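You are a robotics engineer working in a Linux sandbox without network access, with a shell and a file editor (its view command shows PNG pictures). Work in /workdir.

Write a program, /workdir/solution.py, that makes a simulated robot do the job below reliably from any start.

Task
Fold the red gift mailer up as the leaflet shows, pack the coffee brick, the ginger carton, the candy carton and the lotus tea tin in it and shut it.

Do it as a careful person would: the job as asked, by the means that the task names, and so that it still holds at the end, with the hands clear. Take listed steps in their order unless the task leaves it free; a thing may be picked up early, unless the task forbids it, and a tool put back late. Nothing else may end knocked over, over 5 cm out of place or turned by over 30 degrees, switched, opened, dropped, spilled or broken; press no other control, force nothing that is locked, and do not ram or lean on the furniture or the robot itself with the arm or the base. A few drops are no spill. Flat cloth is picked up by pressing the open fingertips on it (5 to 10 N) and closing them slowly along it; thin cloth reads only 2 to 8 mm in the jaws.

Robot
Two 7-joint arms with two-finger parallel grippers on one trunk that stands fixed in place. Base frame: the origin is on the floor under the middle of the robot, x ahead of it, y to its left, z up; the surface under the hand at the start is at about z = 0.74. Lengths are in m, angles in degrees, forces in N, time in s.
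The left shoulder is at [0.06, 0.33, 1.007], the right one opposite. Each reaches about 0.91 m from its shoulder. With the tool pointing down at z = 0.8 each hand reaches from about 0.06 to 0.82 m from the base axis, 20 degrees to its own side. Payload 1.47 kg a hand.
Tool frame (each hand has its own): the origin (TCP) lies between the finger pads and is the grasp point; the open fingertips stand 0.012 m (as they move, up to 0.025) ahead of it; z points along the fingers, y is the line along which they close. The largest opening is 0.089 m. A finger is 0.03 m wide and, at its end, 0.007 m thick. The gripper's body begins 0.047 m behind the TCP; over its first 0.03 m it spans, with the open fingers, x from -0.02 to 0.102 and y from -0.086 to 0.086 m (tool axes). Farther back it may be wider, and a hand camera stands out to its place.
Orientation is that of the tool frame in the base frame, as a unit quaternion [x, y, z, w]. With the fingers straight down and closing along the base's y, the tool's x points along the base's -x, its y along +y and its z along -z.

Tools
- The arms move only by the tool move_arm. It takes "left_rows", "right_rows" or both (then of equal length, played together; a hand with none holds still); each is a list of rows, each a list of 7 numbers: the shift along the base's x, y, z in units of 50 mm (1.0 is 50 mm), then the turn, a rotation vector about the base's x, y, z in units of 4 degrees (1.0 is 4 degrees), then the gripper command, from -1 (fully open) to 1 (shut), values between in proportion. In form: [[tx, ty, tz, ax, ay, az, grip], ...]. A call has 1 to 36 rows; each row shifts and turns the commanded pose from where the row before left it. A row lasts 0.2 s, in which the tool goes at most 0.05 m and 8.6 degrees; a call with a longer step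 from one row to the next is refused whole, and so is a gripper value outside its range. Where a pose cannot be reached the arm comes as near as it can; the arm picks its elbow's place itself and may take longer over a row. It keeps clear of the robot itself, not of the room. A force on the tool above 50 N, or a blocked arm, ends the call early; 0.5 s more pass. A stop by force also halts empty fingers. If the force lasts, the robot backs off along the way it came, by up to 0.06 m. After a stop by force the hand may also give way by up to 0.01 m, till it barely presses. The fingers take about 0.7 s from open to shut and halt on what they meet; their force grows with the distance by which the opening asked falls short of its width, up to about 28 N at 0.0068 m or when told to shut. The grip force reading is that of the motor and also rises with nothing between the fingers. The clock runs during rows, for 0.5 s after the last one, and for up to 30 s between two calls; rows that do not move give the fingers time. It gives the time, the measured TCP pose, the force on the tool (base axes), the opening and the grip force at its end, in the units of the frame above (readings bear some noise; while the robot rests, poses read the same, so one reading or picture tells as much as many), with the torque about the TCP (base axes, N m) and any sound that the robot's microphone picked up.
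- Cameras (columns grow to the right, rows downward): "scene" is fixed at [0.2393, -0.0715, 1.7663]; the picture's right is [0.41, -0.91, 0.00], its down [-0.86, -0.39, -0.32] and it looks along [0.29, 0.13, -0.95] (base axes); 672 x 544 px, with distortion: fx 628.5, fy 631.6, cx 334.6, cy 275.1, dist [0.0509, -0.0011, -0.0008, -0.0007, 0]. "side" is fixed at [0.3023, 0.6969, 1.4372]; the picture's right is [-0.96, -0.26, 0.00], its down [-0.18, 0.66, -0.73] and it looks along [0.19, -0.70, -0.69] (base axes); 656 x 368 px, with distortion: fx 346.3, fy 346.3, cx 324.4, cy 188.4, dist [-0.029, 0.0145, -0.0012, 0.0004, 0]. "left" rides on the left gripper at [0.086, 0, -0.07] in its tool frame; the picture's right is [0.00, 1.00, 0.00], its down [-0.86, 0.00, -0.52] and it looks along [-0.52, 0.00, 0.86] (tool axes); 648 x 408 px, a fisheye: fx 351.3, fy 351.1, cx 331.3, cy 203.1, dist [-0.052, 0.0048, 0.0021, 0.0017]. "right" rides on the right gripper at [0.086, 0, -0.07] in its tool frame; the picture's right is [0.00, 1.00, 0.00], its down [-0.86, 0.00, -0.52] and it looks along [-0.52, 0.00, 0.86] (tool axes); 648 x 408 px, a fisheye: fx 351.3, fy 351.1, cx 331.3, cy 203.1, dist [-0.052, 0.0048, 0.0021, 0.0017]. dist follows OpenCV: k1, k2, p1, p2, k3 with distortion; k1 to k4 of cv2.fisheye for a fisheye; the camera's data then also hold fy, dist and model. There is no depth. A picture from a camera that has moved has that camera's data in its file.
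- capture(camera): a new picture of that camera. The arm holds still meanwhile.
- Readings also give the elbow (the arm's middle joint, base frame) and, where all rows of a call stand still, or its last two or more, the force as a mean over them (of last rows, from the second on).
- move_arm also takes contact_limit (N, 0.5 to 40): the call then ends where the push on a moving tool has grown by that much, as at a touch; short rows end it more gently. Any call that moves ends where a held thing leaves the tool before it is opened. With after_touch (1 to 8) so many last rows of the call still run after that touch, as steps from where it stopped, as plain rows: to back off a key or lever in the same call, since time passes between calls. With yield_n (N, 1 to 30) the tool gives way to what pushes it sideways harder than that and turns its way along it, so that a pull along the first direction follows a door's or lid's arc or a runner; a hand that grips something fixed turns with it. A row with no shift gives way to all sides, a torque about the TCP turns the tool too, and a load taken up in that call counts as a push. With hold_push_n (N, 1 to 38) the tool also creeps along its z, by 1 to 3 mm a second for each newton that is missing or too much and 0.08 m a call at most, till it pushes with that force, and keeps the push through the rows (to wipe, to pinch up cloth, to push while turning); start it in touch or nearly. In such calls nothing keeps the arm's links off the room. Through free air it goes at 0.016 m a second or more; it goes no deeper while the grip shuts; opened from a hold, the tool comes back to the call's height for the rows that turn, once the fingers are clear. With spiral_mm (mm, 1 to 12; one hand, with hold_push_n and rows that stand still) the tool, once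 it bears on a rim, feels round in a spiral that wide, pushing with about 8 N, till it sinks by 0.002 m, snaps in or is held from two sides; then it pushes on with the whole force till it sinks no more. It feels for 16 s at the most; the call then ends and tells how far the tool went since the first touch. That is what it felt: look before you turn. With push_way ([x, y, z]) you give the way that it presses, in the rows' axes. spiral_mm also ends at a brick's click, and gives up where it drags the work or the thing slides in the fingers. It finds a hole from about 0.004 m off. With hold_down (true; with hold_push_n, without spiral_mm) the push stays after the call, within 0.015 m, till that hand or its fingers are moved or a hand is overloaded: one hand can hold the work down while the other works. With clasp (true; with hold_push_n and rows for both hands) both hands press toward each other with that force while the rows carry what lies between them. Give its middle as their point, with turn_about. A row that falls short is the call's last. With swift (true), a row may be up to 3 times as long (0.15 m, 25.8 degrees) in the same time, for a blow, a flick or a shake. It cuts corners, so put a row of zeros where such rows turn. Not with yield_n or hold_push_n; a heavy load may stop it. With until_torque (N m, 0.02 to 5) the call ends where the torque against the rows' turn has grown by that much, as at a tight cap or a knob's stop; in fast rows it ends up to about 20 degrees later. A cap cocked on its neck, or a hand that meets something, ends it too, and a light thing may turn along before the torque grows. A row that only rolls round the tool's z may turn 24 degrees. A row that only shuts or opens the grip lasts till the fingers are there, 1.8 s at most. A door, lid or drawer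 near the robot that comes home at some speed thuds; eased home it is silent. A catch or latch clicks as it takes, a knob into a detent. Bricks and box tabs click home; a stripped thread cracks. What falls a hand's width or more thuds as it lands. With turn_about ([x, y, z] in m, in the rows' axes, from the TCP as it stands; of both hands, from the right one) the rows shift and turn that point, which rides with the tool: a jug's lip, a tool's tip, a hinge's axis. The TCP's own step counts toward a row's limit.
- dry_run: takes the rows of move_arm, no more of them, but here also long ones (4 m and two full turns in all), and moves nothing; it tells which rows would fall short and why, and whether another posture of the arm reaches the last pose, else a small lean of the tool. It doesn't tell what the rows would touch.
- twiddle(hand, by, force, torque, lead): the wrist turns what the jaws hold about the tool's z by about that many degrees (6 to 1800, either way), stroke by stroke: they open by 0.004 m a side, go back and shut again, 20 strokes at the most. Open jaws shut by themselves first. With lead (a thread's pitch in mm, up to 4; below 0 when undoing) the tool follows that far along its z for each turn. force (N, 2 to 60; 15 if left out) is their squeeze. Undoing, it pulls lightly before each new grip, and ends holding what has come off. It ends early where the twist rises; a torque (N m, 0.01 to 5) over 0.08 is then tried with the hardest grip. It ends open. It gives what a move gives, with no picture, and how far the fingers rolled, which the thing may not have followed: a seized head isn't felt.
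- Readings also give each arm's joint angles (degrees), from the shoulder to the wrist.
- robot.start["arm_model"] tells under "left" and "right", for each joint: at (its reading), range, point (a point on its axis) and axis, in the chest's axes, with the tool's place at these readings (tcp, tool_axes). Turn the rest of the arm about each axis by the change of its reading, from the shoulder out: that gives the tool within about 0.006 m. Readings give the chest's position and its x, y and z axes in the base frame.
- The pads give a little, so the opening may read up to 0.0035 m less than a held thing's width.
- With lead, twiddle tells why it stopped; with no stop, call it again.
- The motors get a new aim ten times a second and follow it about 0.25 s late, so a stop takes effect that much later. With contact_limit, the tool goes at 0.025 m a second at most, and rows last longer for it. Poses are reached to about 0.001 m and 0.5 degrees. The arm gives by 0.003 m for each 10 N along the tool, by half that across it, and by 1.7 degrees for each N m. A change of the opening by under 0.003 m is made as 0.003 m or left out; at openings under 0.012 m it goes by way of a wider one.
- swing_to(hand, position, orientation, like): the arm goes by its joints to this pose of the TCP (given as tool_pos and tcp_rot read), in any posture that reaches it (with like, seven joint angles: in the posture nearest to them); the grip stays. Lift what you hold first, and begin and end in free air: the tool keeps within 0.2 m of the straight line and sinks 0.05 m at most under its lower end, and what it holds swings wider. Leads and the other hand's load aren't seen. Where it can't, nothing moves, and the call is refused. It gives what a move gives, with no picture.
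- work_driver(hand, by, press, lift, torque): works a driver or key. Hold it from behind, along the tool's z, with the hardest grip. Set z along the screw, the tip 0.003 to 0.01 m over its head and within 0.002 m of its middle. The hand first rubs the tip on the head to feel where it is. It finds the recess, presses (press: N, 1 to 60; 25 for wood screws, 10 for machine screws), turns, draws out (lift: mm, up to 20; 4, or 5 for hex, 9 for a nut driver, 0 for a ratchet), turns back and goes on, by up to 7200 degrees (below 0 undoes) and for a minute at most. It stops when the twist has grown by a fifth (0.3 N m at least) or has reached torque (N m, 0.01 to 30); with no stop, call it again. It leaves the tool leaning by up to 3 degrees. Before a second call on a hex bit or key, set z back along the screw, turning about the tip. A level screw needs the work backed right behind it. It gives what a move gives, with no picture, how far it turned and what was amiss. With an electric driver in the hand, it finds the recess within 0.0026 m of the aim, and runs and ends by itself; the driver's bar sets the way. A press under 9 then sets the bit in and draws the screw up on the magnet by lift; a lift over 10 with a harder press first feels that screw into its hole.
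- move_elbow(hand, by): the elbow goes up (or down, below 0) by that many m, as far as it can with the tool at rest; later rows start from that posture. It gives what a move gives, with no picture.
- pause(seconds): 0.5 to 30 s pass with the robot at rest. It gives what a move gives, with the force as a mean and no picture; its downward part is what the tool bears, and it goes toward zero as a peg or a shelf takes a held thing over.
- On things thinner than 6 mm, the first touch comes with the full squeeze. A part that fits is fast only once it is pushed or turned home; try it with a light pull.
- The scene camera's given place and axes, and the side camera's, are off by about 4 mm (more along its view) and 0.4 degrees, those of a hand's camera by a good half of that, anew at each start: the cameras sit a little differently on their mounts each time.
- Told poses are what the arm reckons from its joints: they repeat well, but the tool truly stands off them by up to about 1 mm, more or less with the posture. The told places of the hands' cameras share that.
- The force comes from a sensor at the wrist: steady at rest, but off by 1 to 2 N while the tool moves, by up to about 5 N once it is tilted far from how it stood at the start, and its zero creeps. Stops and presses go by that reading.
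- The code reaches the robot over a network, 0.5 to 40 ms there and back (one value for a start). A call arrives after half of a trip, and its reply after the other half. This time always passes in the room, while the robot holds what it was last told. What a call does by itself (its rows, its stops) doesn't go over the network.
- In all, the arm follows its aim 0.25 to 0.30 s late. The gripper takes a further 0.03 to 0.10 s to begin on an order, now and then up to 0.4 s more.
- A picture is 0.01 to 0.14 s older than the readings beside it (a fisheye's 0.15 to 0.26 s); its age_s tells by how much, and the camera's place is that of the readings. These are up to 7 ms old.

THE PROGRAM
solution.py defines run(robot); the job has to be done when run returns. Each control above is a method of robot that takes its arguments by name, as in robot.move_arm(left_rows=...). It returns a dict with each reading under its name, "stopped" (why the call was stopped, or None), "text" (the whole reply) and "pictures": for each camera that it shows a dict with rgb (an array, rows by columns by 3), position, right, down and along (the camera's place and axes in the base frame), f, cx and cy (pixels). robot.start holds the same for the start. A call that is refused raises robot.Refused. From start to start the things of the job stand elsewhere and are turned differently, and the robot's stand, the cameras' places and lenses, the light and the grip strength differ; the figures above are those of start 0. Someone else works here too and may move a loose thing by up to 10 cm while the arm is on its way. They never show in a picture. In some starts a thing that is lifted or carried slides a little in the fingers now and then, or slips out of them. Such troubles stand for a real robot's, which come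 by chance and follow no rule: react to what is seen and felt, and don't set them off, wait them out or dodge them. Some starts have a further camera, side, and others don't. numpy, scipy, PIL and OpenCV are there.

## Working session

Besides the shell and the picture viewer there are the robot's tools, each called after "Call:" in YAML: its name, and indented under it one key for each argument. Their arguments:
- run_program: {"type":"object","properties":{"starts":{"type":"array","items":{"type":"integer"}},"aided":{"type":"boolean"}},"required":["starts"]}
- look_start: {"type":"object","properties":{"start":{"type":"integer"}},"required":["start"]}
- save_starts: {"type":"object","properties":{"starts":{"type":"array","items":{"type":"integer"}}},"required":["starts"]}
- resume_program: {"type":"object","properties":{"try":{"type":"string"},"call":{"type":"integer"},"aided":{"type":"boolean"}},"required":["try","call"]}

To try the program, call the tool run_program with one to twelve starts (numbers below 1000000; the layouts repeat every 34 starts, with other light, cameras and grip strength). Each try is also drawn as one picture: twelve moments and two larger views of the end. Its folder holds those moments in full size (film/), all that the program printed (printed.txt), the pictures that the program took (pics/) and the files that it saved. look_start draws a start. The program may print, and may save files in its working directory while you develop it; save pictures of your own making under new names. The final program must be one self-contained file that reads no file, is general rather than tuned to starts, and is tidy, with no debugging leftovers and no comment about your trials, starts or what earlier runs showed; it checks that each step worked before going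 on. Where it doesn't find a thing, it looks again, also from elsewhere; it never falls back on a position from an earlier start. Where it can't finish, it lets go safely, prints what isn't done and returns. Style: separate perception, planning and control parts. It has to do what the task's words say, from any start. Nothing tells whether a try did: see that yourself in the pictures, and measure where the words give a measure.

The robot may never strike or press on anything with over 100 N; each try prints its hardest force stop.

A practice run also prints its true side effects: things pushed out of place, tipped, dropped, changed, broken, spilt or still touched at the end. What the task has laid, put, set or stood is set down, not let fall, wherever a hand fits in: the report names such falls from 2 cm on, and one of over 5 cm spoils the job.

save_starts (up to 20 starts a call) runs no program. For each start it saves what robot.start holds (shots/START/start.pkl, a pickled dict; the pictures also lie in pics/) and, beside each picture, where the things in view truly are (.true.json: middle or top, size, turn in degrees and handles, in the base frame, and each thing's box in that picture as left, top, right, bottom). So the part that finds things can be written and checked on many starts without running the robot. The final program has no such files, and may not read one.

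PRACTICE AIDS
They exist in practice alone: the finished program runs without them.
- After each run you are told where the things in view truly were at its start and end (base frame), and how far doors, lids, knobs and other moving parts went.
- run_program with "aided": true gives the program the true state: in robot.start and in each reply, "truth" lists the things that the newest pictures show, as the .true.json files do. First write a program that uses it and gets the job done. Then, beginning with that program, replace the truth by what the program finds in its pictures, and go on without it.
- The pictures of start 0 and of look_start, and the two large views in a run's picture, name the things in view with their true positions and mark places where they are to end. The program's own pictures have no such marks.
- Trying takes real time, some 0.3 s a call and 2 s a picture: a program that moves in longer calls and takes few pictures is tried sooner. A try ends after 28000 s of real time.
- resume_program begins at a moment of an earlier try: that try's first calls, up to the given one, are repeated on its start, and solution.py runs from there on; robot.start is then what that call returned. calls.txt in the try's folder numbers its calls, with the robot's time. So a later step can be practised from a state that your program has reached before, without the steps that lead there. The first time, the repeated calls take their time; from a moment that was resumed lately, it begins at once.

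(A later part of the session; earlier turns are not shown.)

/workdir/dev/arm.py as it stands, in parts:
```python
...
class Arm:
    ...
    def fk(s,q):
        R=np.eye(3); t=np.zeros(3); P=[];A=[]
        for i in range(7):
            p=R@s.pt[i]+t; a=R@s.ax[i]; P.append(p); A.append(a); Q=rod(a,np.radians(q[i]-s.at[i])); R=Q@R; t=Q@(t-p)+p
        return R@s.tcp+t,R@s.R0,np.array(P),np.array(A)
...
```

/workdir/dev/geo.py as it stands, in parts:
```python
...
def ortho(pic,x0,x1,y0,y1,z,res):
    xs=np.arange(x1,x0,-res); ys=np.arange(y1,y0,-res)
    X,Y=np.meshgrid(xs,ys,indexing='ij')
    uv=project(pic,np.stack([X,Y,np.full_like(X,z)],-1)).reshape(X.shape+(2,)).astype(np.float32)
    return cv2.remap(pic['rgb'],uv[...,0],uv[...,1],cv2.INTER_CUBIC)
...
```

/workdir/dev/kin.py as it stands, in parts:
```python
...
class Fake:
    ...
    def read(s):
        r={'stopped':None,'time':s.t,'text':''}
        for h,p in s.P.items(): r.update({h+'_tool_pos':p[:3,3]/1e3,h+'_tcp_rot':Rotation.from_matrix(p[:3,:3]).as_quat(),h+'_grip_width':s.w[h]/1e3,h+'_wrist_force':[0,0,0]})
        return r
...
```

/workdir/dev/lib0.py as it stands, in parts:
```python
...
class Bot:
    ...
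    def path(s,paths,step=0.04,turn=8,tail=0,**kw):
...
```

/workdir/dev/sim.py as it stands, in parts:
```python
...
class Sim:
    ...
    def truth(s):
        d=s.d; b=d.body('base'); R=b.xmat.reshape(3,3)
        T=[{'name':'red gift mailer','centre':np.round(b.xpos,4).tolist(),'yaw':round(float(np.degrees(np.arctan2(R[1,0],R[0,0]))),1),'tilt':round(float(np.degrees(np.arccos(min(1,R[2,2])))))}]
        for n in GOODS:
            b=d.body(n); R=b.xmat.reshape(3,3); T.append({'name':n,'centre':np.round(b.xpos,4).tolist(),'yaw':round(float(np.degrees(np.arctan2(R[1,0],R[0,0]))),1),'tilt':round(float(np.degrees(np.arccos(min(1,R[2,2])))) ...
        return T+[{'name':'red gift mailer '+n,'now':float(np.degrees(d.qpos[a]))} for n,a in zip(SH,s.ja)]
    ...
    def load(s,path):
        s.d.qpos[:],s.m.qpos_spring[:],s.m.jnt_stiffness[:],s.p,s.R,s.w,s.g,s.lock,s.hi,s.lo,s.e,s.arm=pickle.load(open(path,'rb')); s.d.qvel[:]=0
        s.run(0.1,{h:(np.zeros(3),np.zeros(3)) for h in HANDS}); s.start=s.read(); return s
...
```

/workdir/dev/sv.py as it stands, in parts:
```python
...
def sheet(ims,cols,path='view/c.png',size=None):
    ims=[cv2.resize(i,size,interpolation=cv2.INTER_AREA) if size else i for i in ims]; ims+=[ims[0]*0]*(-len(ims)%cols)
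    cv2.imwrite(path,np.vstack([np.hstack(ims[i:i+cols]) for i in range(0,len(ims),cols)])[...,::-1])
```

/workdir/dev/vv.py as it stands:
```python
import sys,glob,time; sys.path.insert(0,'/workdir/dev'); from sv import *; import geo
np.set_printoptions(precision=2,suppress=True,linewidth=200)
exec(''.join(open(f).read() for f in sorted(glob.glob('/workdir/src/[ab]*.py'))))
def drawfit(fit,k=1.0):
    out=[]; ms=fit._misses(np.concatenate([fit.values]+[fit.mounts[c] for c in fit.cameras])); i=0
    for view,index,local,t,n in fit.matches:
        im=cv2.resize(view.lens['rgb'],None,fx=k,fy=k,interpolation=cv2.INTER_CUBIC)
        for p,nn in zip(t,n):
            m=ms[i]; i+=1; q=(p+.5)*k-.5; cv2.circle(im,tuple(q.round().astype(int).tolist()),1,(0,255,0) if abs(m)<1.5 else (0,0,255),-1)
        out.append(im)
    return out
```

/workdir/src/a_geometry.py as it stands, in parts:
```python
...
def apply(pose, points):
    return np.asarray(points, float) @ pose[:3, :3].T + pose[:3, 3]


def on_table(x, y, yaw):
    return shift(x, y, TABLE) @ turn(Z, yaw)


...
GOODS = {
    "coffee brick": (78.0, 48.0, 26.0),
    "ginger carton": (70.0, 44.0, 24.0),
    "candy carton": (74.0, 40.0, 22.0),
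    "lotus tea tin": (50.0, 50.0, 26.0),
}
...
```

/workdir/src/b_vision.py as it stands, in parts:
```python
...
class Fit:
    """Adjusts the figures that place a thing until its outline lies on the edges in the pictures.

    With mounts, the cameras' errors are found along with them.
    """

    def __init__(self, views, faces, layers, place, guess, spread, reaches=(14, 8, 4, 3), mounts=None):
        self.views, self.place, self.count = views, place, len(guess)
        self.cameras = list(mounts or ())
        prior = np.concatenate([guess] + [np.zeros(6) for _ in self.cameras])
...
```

```bash
cd /workdir; cat > /tmp/l.py <<'EOF'
exec(open('dev/vv.py').read())
T=geo.truth(0)
for k,t in T.items(): print(k,{a:b for a,b in t.items() if a not in('name','box')} if 'mailer ' not in k else '')
for s in range(34):
    T=geo.truth(s); m=T['red gift mailer']
    print(s,np.round(np.array(m['centre'][:2])*1e3),m['yaw'],[ (np.round(np.array(T[n]['centre'][:2])*1e3).tolist() if n in T else None) for n in GOODS])
EOF
python /tmp/l.py; ls view | head -50
```

```text
red gift mailer {'centre': [0.429, 0.037, 0.741], 'size': [0.206, 0.121, 0.003], 'yaw': -93.0, 'tilt': 0, 'foot_top_z': [0.74, 0.743]}
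coffee brick {'centre': [0.416, 0.361, 0.753], 'size': [0.078, 0.048, 0.026], 'yaw': -22.0, 'tilt': 0, 'foot_top_z': [0.74, 0.766]}
red gift mailer inside 
ginger carton {'centre': [0.571, 0.282, 0.752], 'size': [0.07, 0.044, 0.024], 'yaw': -132.0, 'tilt': 0, 'foot_top_z': [0.74, 0.764]}
candy carton {'centre': [0.409, -0.353, 0.751], 'size': [0.074, 0.04, 0.022], 'yaw': 60.0, 'tilt': 0, 'foot_top_z': [0.74, 0.762]}
lotus tea tin {'centre': [0.6, -0.232, 0.753], 'size': [0.05, 0.05, 0.026], 'yaw': 126.0, 'tilt': 0, 'foot_top_z': [0.74, 0.766]}
red gift mailer right inner wall 
red gift mailer right wall top 
red gift mailer right outer wall 
red gift mailer right front ear 
red gift mailer right back ear 
red gift mailer left wall top 
red gift mailer left inner wall 
red gift mailer left outer wall 
red gift mailer left front ear 
red gift mailer left back ear 
0 [429.  37.] -93.0 [[416.0, 361.0], [571.0, 282.0], [409.0, -353.0], [600.0, -232.0]]
1 [556. -65.] -37.0 [[406.0, 239.0], [606.0, 298.0], [613.0, -447.0], [499.0, -448.0]]
2 [421.  90.] -66.0 [[532.0, 428.0], [442.0, 451.0], [599.0, -217.0], [512.0, -283.0]]
3 [ 539. -190.] 129.0 [[421.0, 136.0], [530.0, 198.0], [464.0, -486.0], [558.0, -474.0]]
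4 [454. -89.] -107.0 [[481.0, 263.0], [583.0, 235.0], [562.0, -453.0], [733.0, -303.0]]
5 [494. -94.] -95.0 [[668.0, 174.0], [429.0, 201.0], [589.0, -404.0], [679.0, -356.0]]
6 [584.  20.] 122.0 [[533.0, 373.0], [716.0, 316.0], [568.0, -348.0], [661.0, -423.0]]
7 [567.  -7.] -70.0 [[785.0, 269.0], [660.0, 332.0], [513.0, -334.0], [808.0, -222.0]]
8 [435. -37.] -74.0 [[538.0, 240.0], [363.0, 327.0], [393.0, -432.0], [554.0, -465.0]]
9 [517.  -8.] -39.0 [[388.0, 251.0], [587.0, 307.0], [387.0, -316.0], [430.0, -499.0]]
10 [520. -29.] -30.0 [[481.0, 298.0], [660.0, 321.0], [393.0, -296.0], [557.0, -276.0]]
11 [ 447. -144.] 33.0 [[420.0, 233.0], [741.0, 198.0], [598.0, -376.0], [448.0, -450.0]]
12 [460. -71.] -56.0 [[492.0, 305.0], [364.0, 209.0], [297.0, -385.0], [499.0, -377.0]]
13 [579.  69.] -78.0 [[506.0, 425.0], [634.0, 311.0], [679.0, -194.0], [556.0, -263.0]]
14 [ 586. -164.] 12.0 [[655.0, 185.0], [421.0, 185.0], [411.0, -457.0], [388.0, -312.0]]
15 [598.  66.] 34.0 [[364.0, 371.0], [727.0, 305.0], [521.0, -430.0], [495.0, -255.0]]
16 [518.  45.] 1.0 [[369.0, 478.0], [731.0, 316.0], [612.0, -134.0], [550.0, -296.0]]
17 [642. -44.] 89.0 [[385.0, 282.0], [601.0, 307.0], [384.0, -369.0], [582.0, -350.0]]
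18 [518.   4.] -96.0 [[502.0, 304.0], [661.0, 244.0], [721.0, -416.0], [627.0, -209.0]]
19 [584. -24.] -15.0 [[493.0, 290.0], [650.0, 381.0], [517.0, -304.0], [453.0, -179.0]]
20 [536.  18.] -114.0 [[492.0, 373.0], [718.0, 335.0], [541.0, -317.0], [709.0, -232.0]]
21 [ 407. -114.] -84.0 [[576.0, 189.0], [682.0, 158.0], [494.0, -417.0], [721.0, -353.0]]
22 [ 555. -170.] -42.0 [[406.0, 84.0], [696.0, 277.0], [442.0, -392.0], [565.0, -443.0]]
23 [ 466. -122.] -82.0 [[505.0, 212.0], [431.0, 325.0], [388.0, -421.0], [630.0, -454.0]]
24 [451.  21.] -75.0 [[380.0, 369.0], [574.0, 324.0], [450.0, -324.0], [648.0, -433.0]]
25 [501.  60.] -158.0 [[339.0, 284.0], [399.0, 426.0], [329.0, -306.0], [642.0, -284.0]]
26 [474.  -3.] -99.0 [[633.0, 233.0], [449.0, 360.0], [482.0, -330.0], [461.0, -424.0]]
27 [ 532. -109.] -69.0 [[603.0, 157.0], [557.0, 268.0], [729.0, -528.0], [559.0, -421.0]]
28 [552.  91.] -86.0 [[503.0, 396.0], [700.0, 356.0], [494.0, -384.0], [726.0, -164.0]]
29 [443.  64.] -89.0 [[425.0, 443.0], [574.0, 295.0], [548.0, -379.0], [685.0, -245.0]]
30 [453.  30.] -85.0 [[485.0, 332.0], [606.0, 280.0], [518.0, -255.0], [696.0, -305.0]]
31 [525.  94.] -87.0 [[708.0, 323.0], [732.0, 448.0], [417.0, -236.0], [708.0, -386.0]]
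32 [539. -64.] -101.0 [[378.0, 238.0], [496.0, 240.0], [415.0, -360.0], [661.0, -337.0]]
33 [534.  26.] 160.0 [[464.0, 255.0], [567.0, 392.0], [563.0, -299.0], [520.0, -408.0]]
a.png
c.png
```

```bash
cd /workdir; cat > /tmp/l.py <<'EOF'
exec(open('dev/vv.py').read())
ims=[]
for s in range(34):
    T=geo.truth(s); m=T['red gift mailer']; st=geo.load(s)
    pic=st['pictures']['scene']
    im=geo.ortho(pic,0.2,1.05,-0.62,0.62,0.74,0.004).copy()
    def px(p): return np.stack([(620-p[...,1])/4,(1050-p[...,0])/4],-1).round().astype(np.int32)
    box=on_table(m['centre'][0]*1e3,m['centre'][1]*1e3,m['yaw'])
    for f in MAILER_FACES[::2]: cv2.polylines(im,[px(apply(box,f.border))],True,(255,255,255),1)
    for n,c in zip(GOODS,[(120,60,0),(255,255,0),(255,255,255),(0,255,0)]):
        t=T[n]; p=on_table(t['centre'][0]*1e3,t['centre'][1]*1e3,t['yaw']); cv2.fillPoly(im,[px(apply(p,GOODS_FACES[n][-1].border))],c)
    cv2.putText(im,str(s),(4,16),0,.6,(0,255,255),2)
    cv2.drawMarker(im,tuple(px(np.array([450,0.]))),(0,255,255),0,10)
    ims.append(im)
sheet(ims,6)
EOF
python /tmp/l.py
```

```text
(no output)
```

View /workdir/view/c.png

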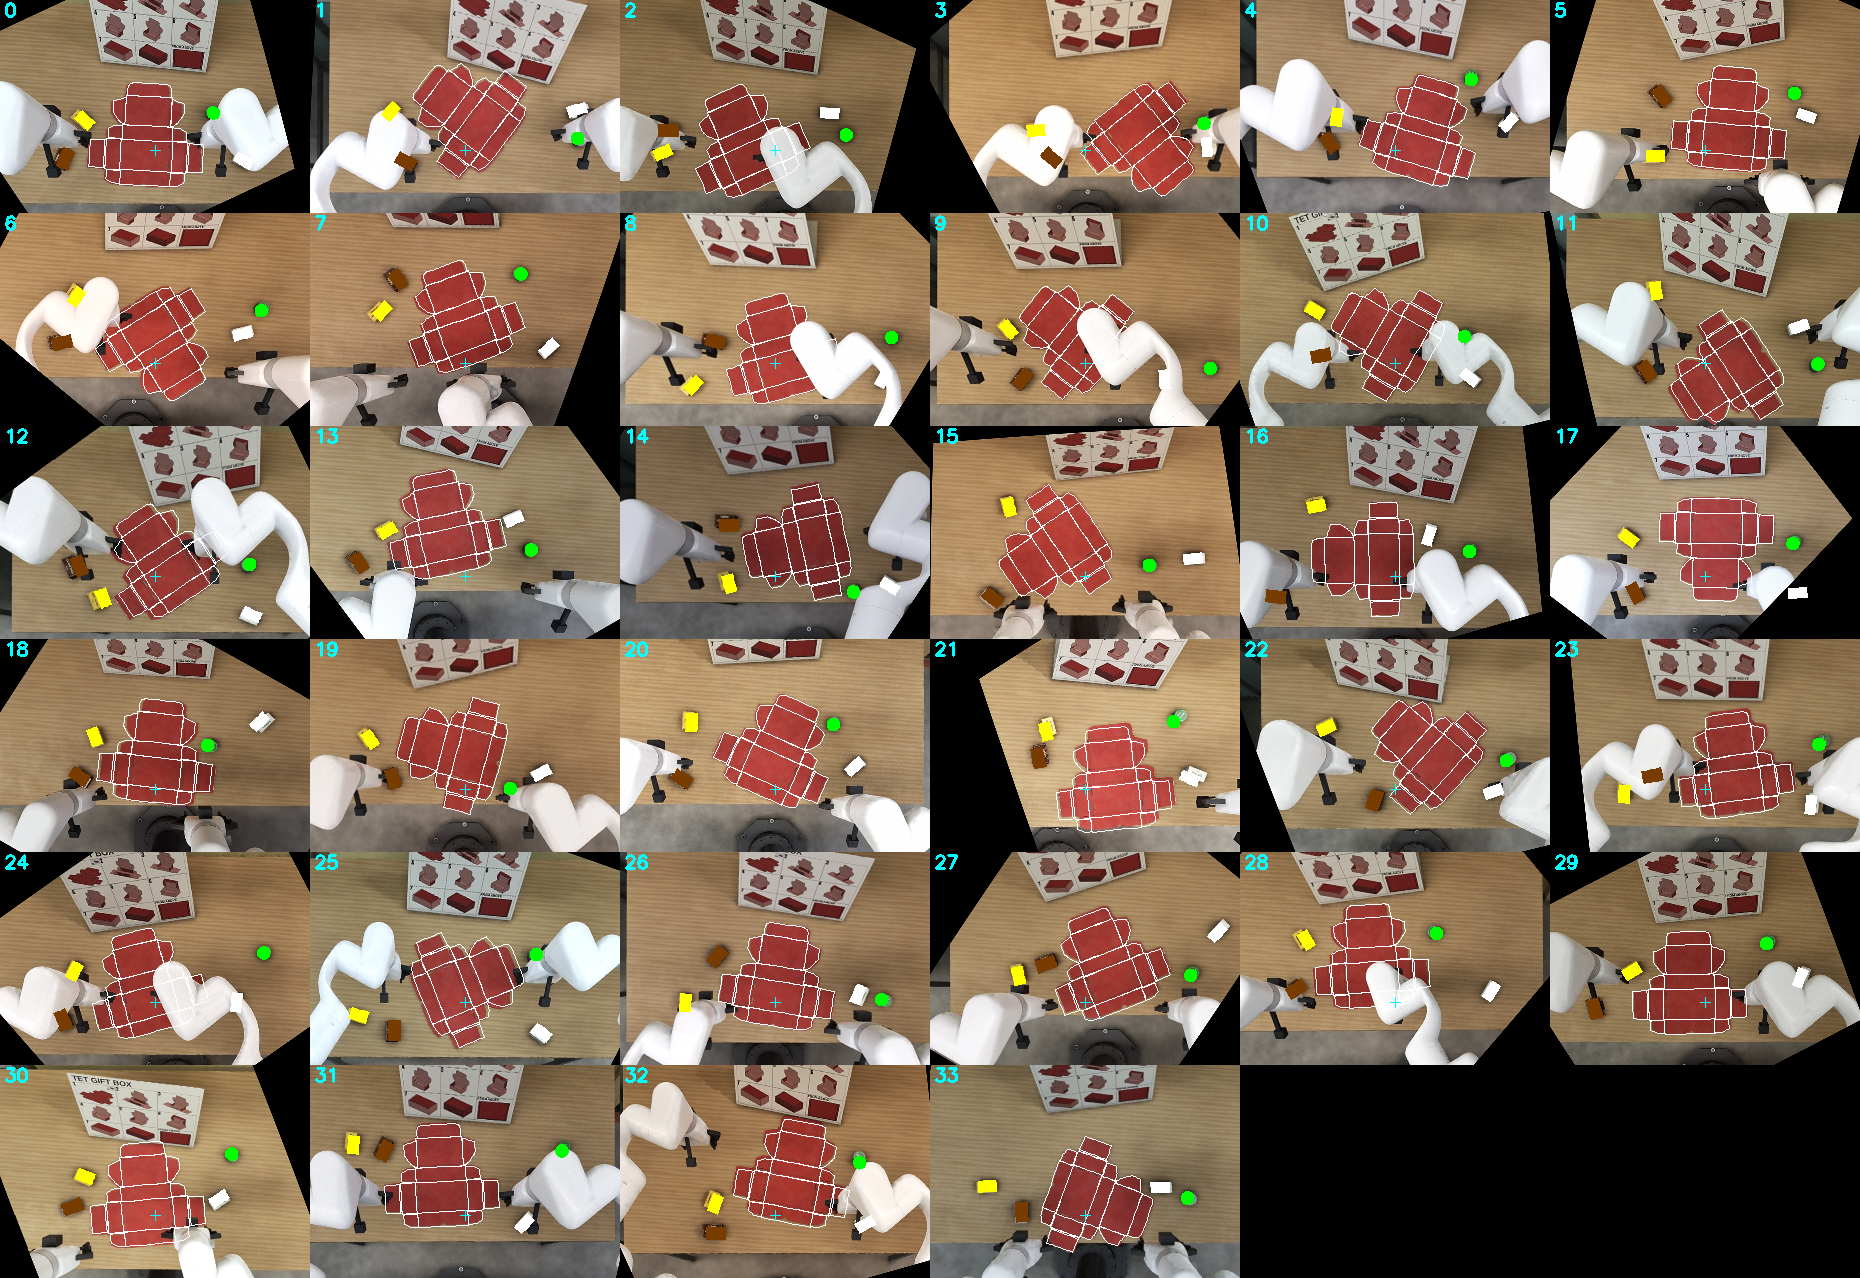

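```bash
cd /workdir; python - <<'EOF'
import sys; sys.path.insert(0,'dev')
from arm import *
np.set_printoptions(precision=3,suppress=True)
a=Arm('left'); t,R,P,A=a.fk(a.q)
print(P,t); print('upper',np.linalg.norm(P[3]-P[1]),'fore',np.linalg.norm(P[5]-P[3]),'hand',np.linalg.norm(t-P[5]), R.T@(P[5]-t), R.T@(P[6]-t)); print(a.rg)
q=a.q.copy()
for e in (0,5,10,20,30):
    q[3]=e; t,R,P,A=a.fk(q); print(e,np.linalg.norm(P[5]-P[1]))
EOF
cat runs/045_start0/printed.txt | cut -c1-260 | head -60; sed -n '/^def main/,$p' runs/045_start0/solution.py
```

```text
[[ 0.06   0.33   1.007]
 [ 0.06   0.33   1.007]
 [-0.028  0.397  1.278]
 [ 0.018  0.38   1.297]
 [ 0.341  0.243  1.31 ]
 [ 0.341  0.243  1.31 ]
 [ 0.411  0.212  1.213]] [0.411 0.212 1.063]
upper 0.29764582980448423 fore 0.3511610599141084 hand 0.25825820412912337 [ 0.069  0.031 -0.247] [-0.    0.   -0.15]
[[-175.  175.]
 [-116.  118.]
 [-175.  175.]
 [  -3.  181.]
 [-175.  175.]
 [ -95.  178.]
 [-175.  175.]]
0 0.6359840394467088
5 0.6409620019015567
10 0.644728576029283
20 0.6486006423823407
30 0.6475701559629589
[gripped coffee brick] t 249.6 ([0.495, 0.003, 0.741], -90.0, 0) L=-10 Ro=90 Rt=89 Ri=90 Lo=90 Lt=90 rf=90 lf=90
     l F[-3.2  2.4 15.7] w71.5 90 -52 -93 149 -81 63 -55 | r F[ 0.1 -0.1  0.1] w29.6 105 -51 -69 125 -47 83 -125
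   miss left 255.6 [ 1.4 -0.7  1. ] F 0.1 ["left joints allow a turn about the tool's z of: [80.0, -280.0]"]
[over coffee brick] t 255.6 ([0.495, 0.003, 0.741], -90.0, 0) F=89 B=89 L=-10 Rt=89 Ri=90 Lo=90 Lt=90 Li=89 lf=90 lb=90
     l F[ 0.  -0.1 -0.1] w68.8 148 -55 -101 123 -77 63 -93 | r F[ 0.3 -0.2  0.1] w29.6 105 -51 -69 125 -47 83 -125
set down at [-0.8 -0.7  3.1] [ 0.5 -0.4  0.8]
[put coffee brick] t 259.1 ([0.494, 0.007, 0.741], -91.0, 0) F=89 B=89 Ro=90 Ri=90 Lo=90 Lt=90 Li=89 rf=90 lf=90 lb=90
     l F[ 0.1 -0.1  0.2] w84.0 150 -57 -106 123 -82 60 -90 | r F[ 0.4 -0.1  0.2] w29.6 105 -51 -69 125 -47 83 -125
   miss left 261.2 [2.1 0.2 0. ] F 0.5 ["left joints allow a turn about the tool's z of: [80.0, -300.0]"]
[gripped candy carton] t 269.0 ([0.494, 0.007, 0.741], -91.0, 0) F=89 L=-10 Ro=90 Rt=89 Ri=90 Lo=90 Lt=90 Li=89
     l F[ 0.   0.1 -0.1] w84.0 108 -58 -68 124 -52 88 -123 | r F[ 0.1 -0.2  0.2] w39.2 86 -29 -96 150 -50 39 -27
[over candy carton] t 273.2 ([0.494, 0.007, 0.741], -91.0, 0) F=89 B=89 L=-10 Ro=90 Rt=89 Ri=90 Lt=90 Li=89 rb=90
     l F[ 0.   0.2 -0.1] w84.0 108 -58 -68 124 -52 88 -123 | r F[ 0.2  0.  -0.4] w39.2 158 -38 -118 116 -43 52 -25
   >> 275.7 stopped in row 9 (right hand): the force on the tool changed by as much as was asked; the commanded pose now lies on the row's line, as far along as the tool got
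set down at [ 0.4  0.  -1.1] [-0.1  0.   0.8]
[put candy carton] t 276.9 ([0.494, 0.007, 0.741], -91.0, 0) F=89 B=89 L=-10 Ro=90 Rt=89 Ri=90 Li=89 lf=90 rb=90
     l F[ 0.1  0.1 -0.1] w84.0 108 -58 -68 124 -52 88 -123 | r F[ 0.2 -0.1  0.2] w45.6 162 -41 -122 117 -46 49 -23
   miss left 287.4 [ 0.6 -1.8  0.6] F 0.3 ["left joints allow a turn about the tool's z of: [180.0, -190.0]"]
[gripped ginger carton] t 289.3 ([0.494, 0.007, 0.741], -91.0, 0) Ro=90 Rt=89 Ri=90 Lo=90 Lt=90 Li=89 lf=90 rb=90
     l F[-0.2  0.2  1.1] w68.8 142 -50 -123 103 -50 69 -3 | r F[ 0.1 -0.  -0.1] w45.6 105 -51 -69 126 -47 82 -124
[over ginger carton] t 296.1 ([0.326, 0.031, 0.768], 158.0, 15) F=90 B=91 L=43 Rt=89 Lo=90 Lt=95 Li=85 lf=90 lw=11
     l F[ 2.4 -0.2  5.8] w68.8 164 -60 -107 104 -75 67 -98 | r F[ 0.1  0.  -0.2] w45.6 105 -52 -69 126 -48 82 -124
   >> 297.3 stopped in row 3 (left hand): the force on the tool changed by as much as was asked; the commanded pose now lies on the row's line, as far along as the tool got
set down at [ -7.9  -1.4 -32.9] [ 0.6 -0.6  1.7]
[put ginger carton] t 298.4 ([0.322, 0.036, 0.772], 158.0, 18) F=90 B=91 L=42 Rt=89 Lo=90 Lt=95 Li=85 lf=90 lw=9
     l F[ 0.5 -0.5  2.5] w75.5 164 -60 -107 104 -76 67 -98 | r F[ 0.1  0.  -0.2] w45.6 105 -52 -69 126 -48 82 -124
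   miss left 300.2 [-0.7  1.6 -0.7] F 0.4 ["left joints allow a turn about the tool's z of: [70.0, -280.0]"]
[gripped lotus tea tin] t 306.2 ([0.343, 0.08, 0.742], -178.0, 0) F=90 B=91 L=22 Rt=89 Ri=90 Lo=90 Lt=95 Li=85 lw=3
     l F[-0.   0.2 -0.1] w75.5 106 -59 -68 125 -53 88 -124 | r F[ 0.1  0.2 -0. ] w49.9 126 -60 -107 118 -80 56 -120
[over lotus tea tin] t 311.2 ([0.332, 0.157, 0.742], -140.0, 0) B=91 L=34 Ro=90 Rt=89 Ri=90 Lt=95 Li=85 lw=3
     l F[-0.1  0.3  0. ] w75.5 106 -59 -68 125 -53 88 -124 | r F[ 0.5 -0.2  0.9] w49.9 175 -59 -105 104 -62 82 -2
   >> 312.8 stopped in row 5 (right hand): the force on the tool changed by as much as was asked; the commanded pose now lies on the row's line, as far along as the tool got
set down at [ -3.5   0.6 -20. ] [ 0.3 -0.4  0.7]
[put lotus tea tin] t 313.9 ([0.325, 0.166, 0.741], -137.0, 0) B=91 L=30 Ro=90 Rt=89 Ri=90 Lt=94 Li=86 lw=3
     l F[ 0.1  0.1 -0.1] w75.5 106 -59 -68 125 -53 88 -124 | r F[ 0.3 -0.6  0.7] w55.7 175 -61 -105 104 -64 82 -1
[end] t 317.5 ([0.304, 0.174, 0.741], -146.0, 0) F=90 B=91 L=22 Ro=90 Lo=90 Lt=94 Li=86 lw=3
     l F[-0.1  0.   0. ] w75.5 106 -59 -68 125 -53 88 -124 | r F[ 0.2  0.3 -0.2] w55.7 176 -39 -78 118 -39 76 21
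coffee brick [-178.9  -98.9   13. ] -30.0 0
ginger carton [-68.9 294.9  12. ] 87.0 0
candy carton [-52.9  16.4  14. ] 17.0 0
lotus tea tin [ -9.2 150.9  13. ] 37.0 0
def main(arms):
    box=tb()
    for name in SLOTS:
        place=tg(name); side=LEFT if place[1,3]>0 else RIGHT
        pick(arms,name,place,side); put(arms,box,name,side)
        arms.go(side,box@tool((side*220,-40,200),-Z,-Y)); box=tb()
    T=note('end',['side','scene'])
    for n in GOODS: print(n,apply(inverse(box),np.array(T[n]['centre'])*1e3),T[n]['yaw'],T[n]['tilt'])
```

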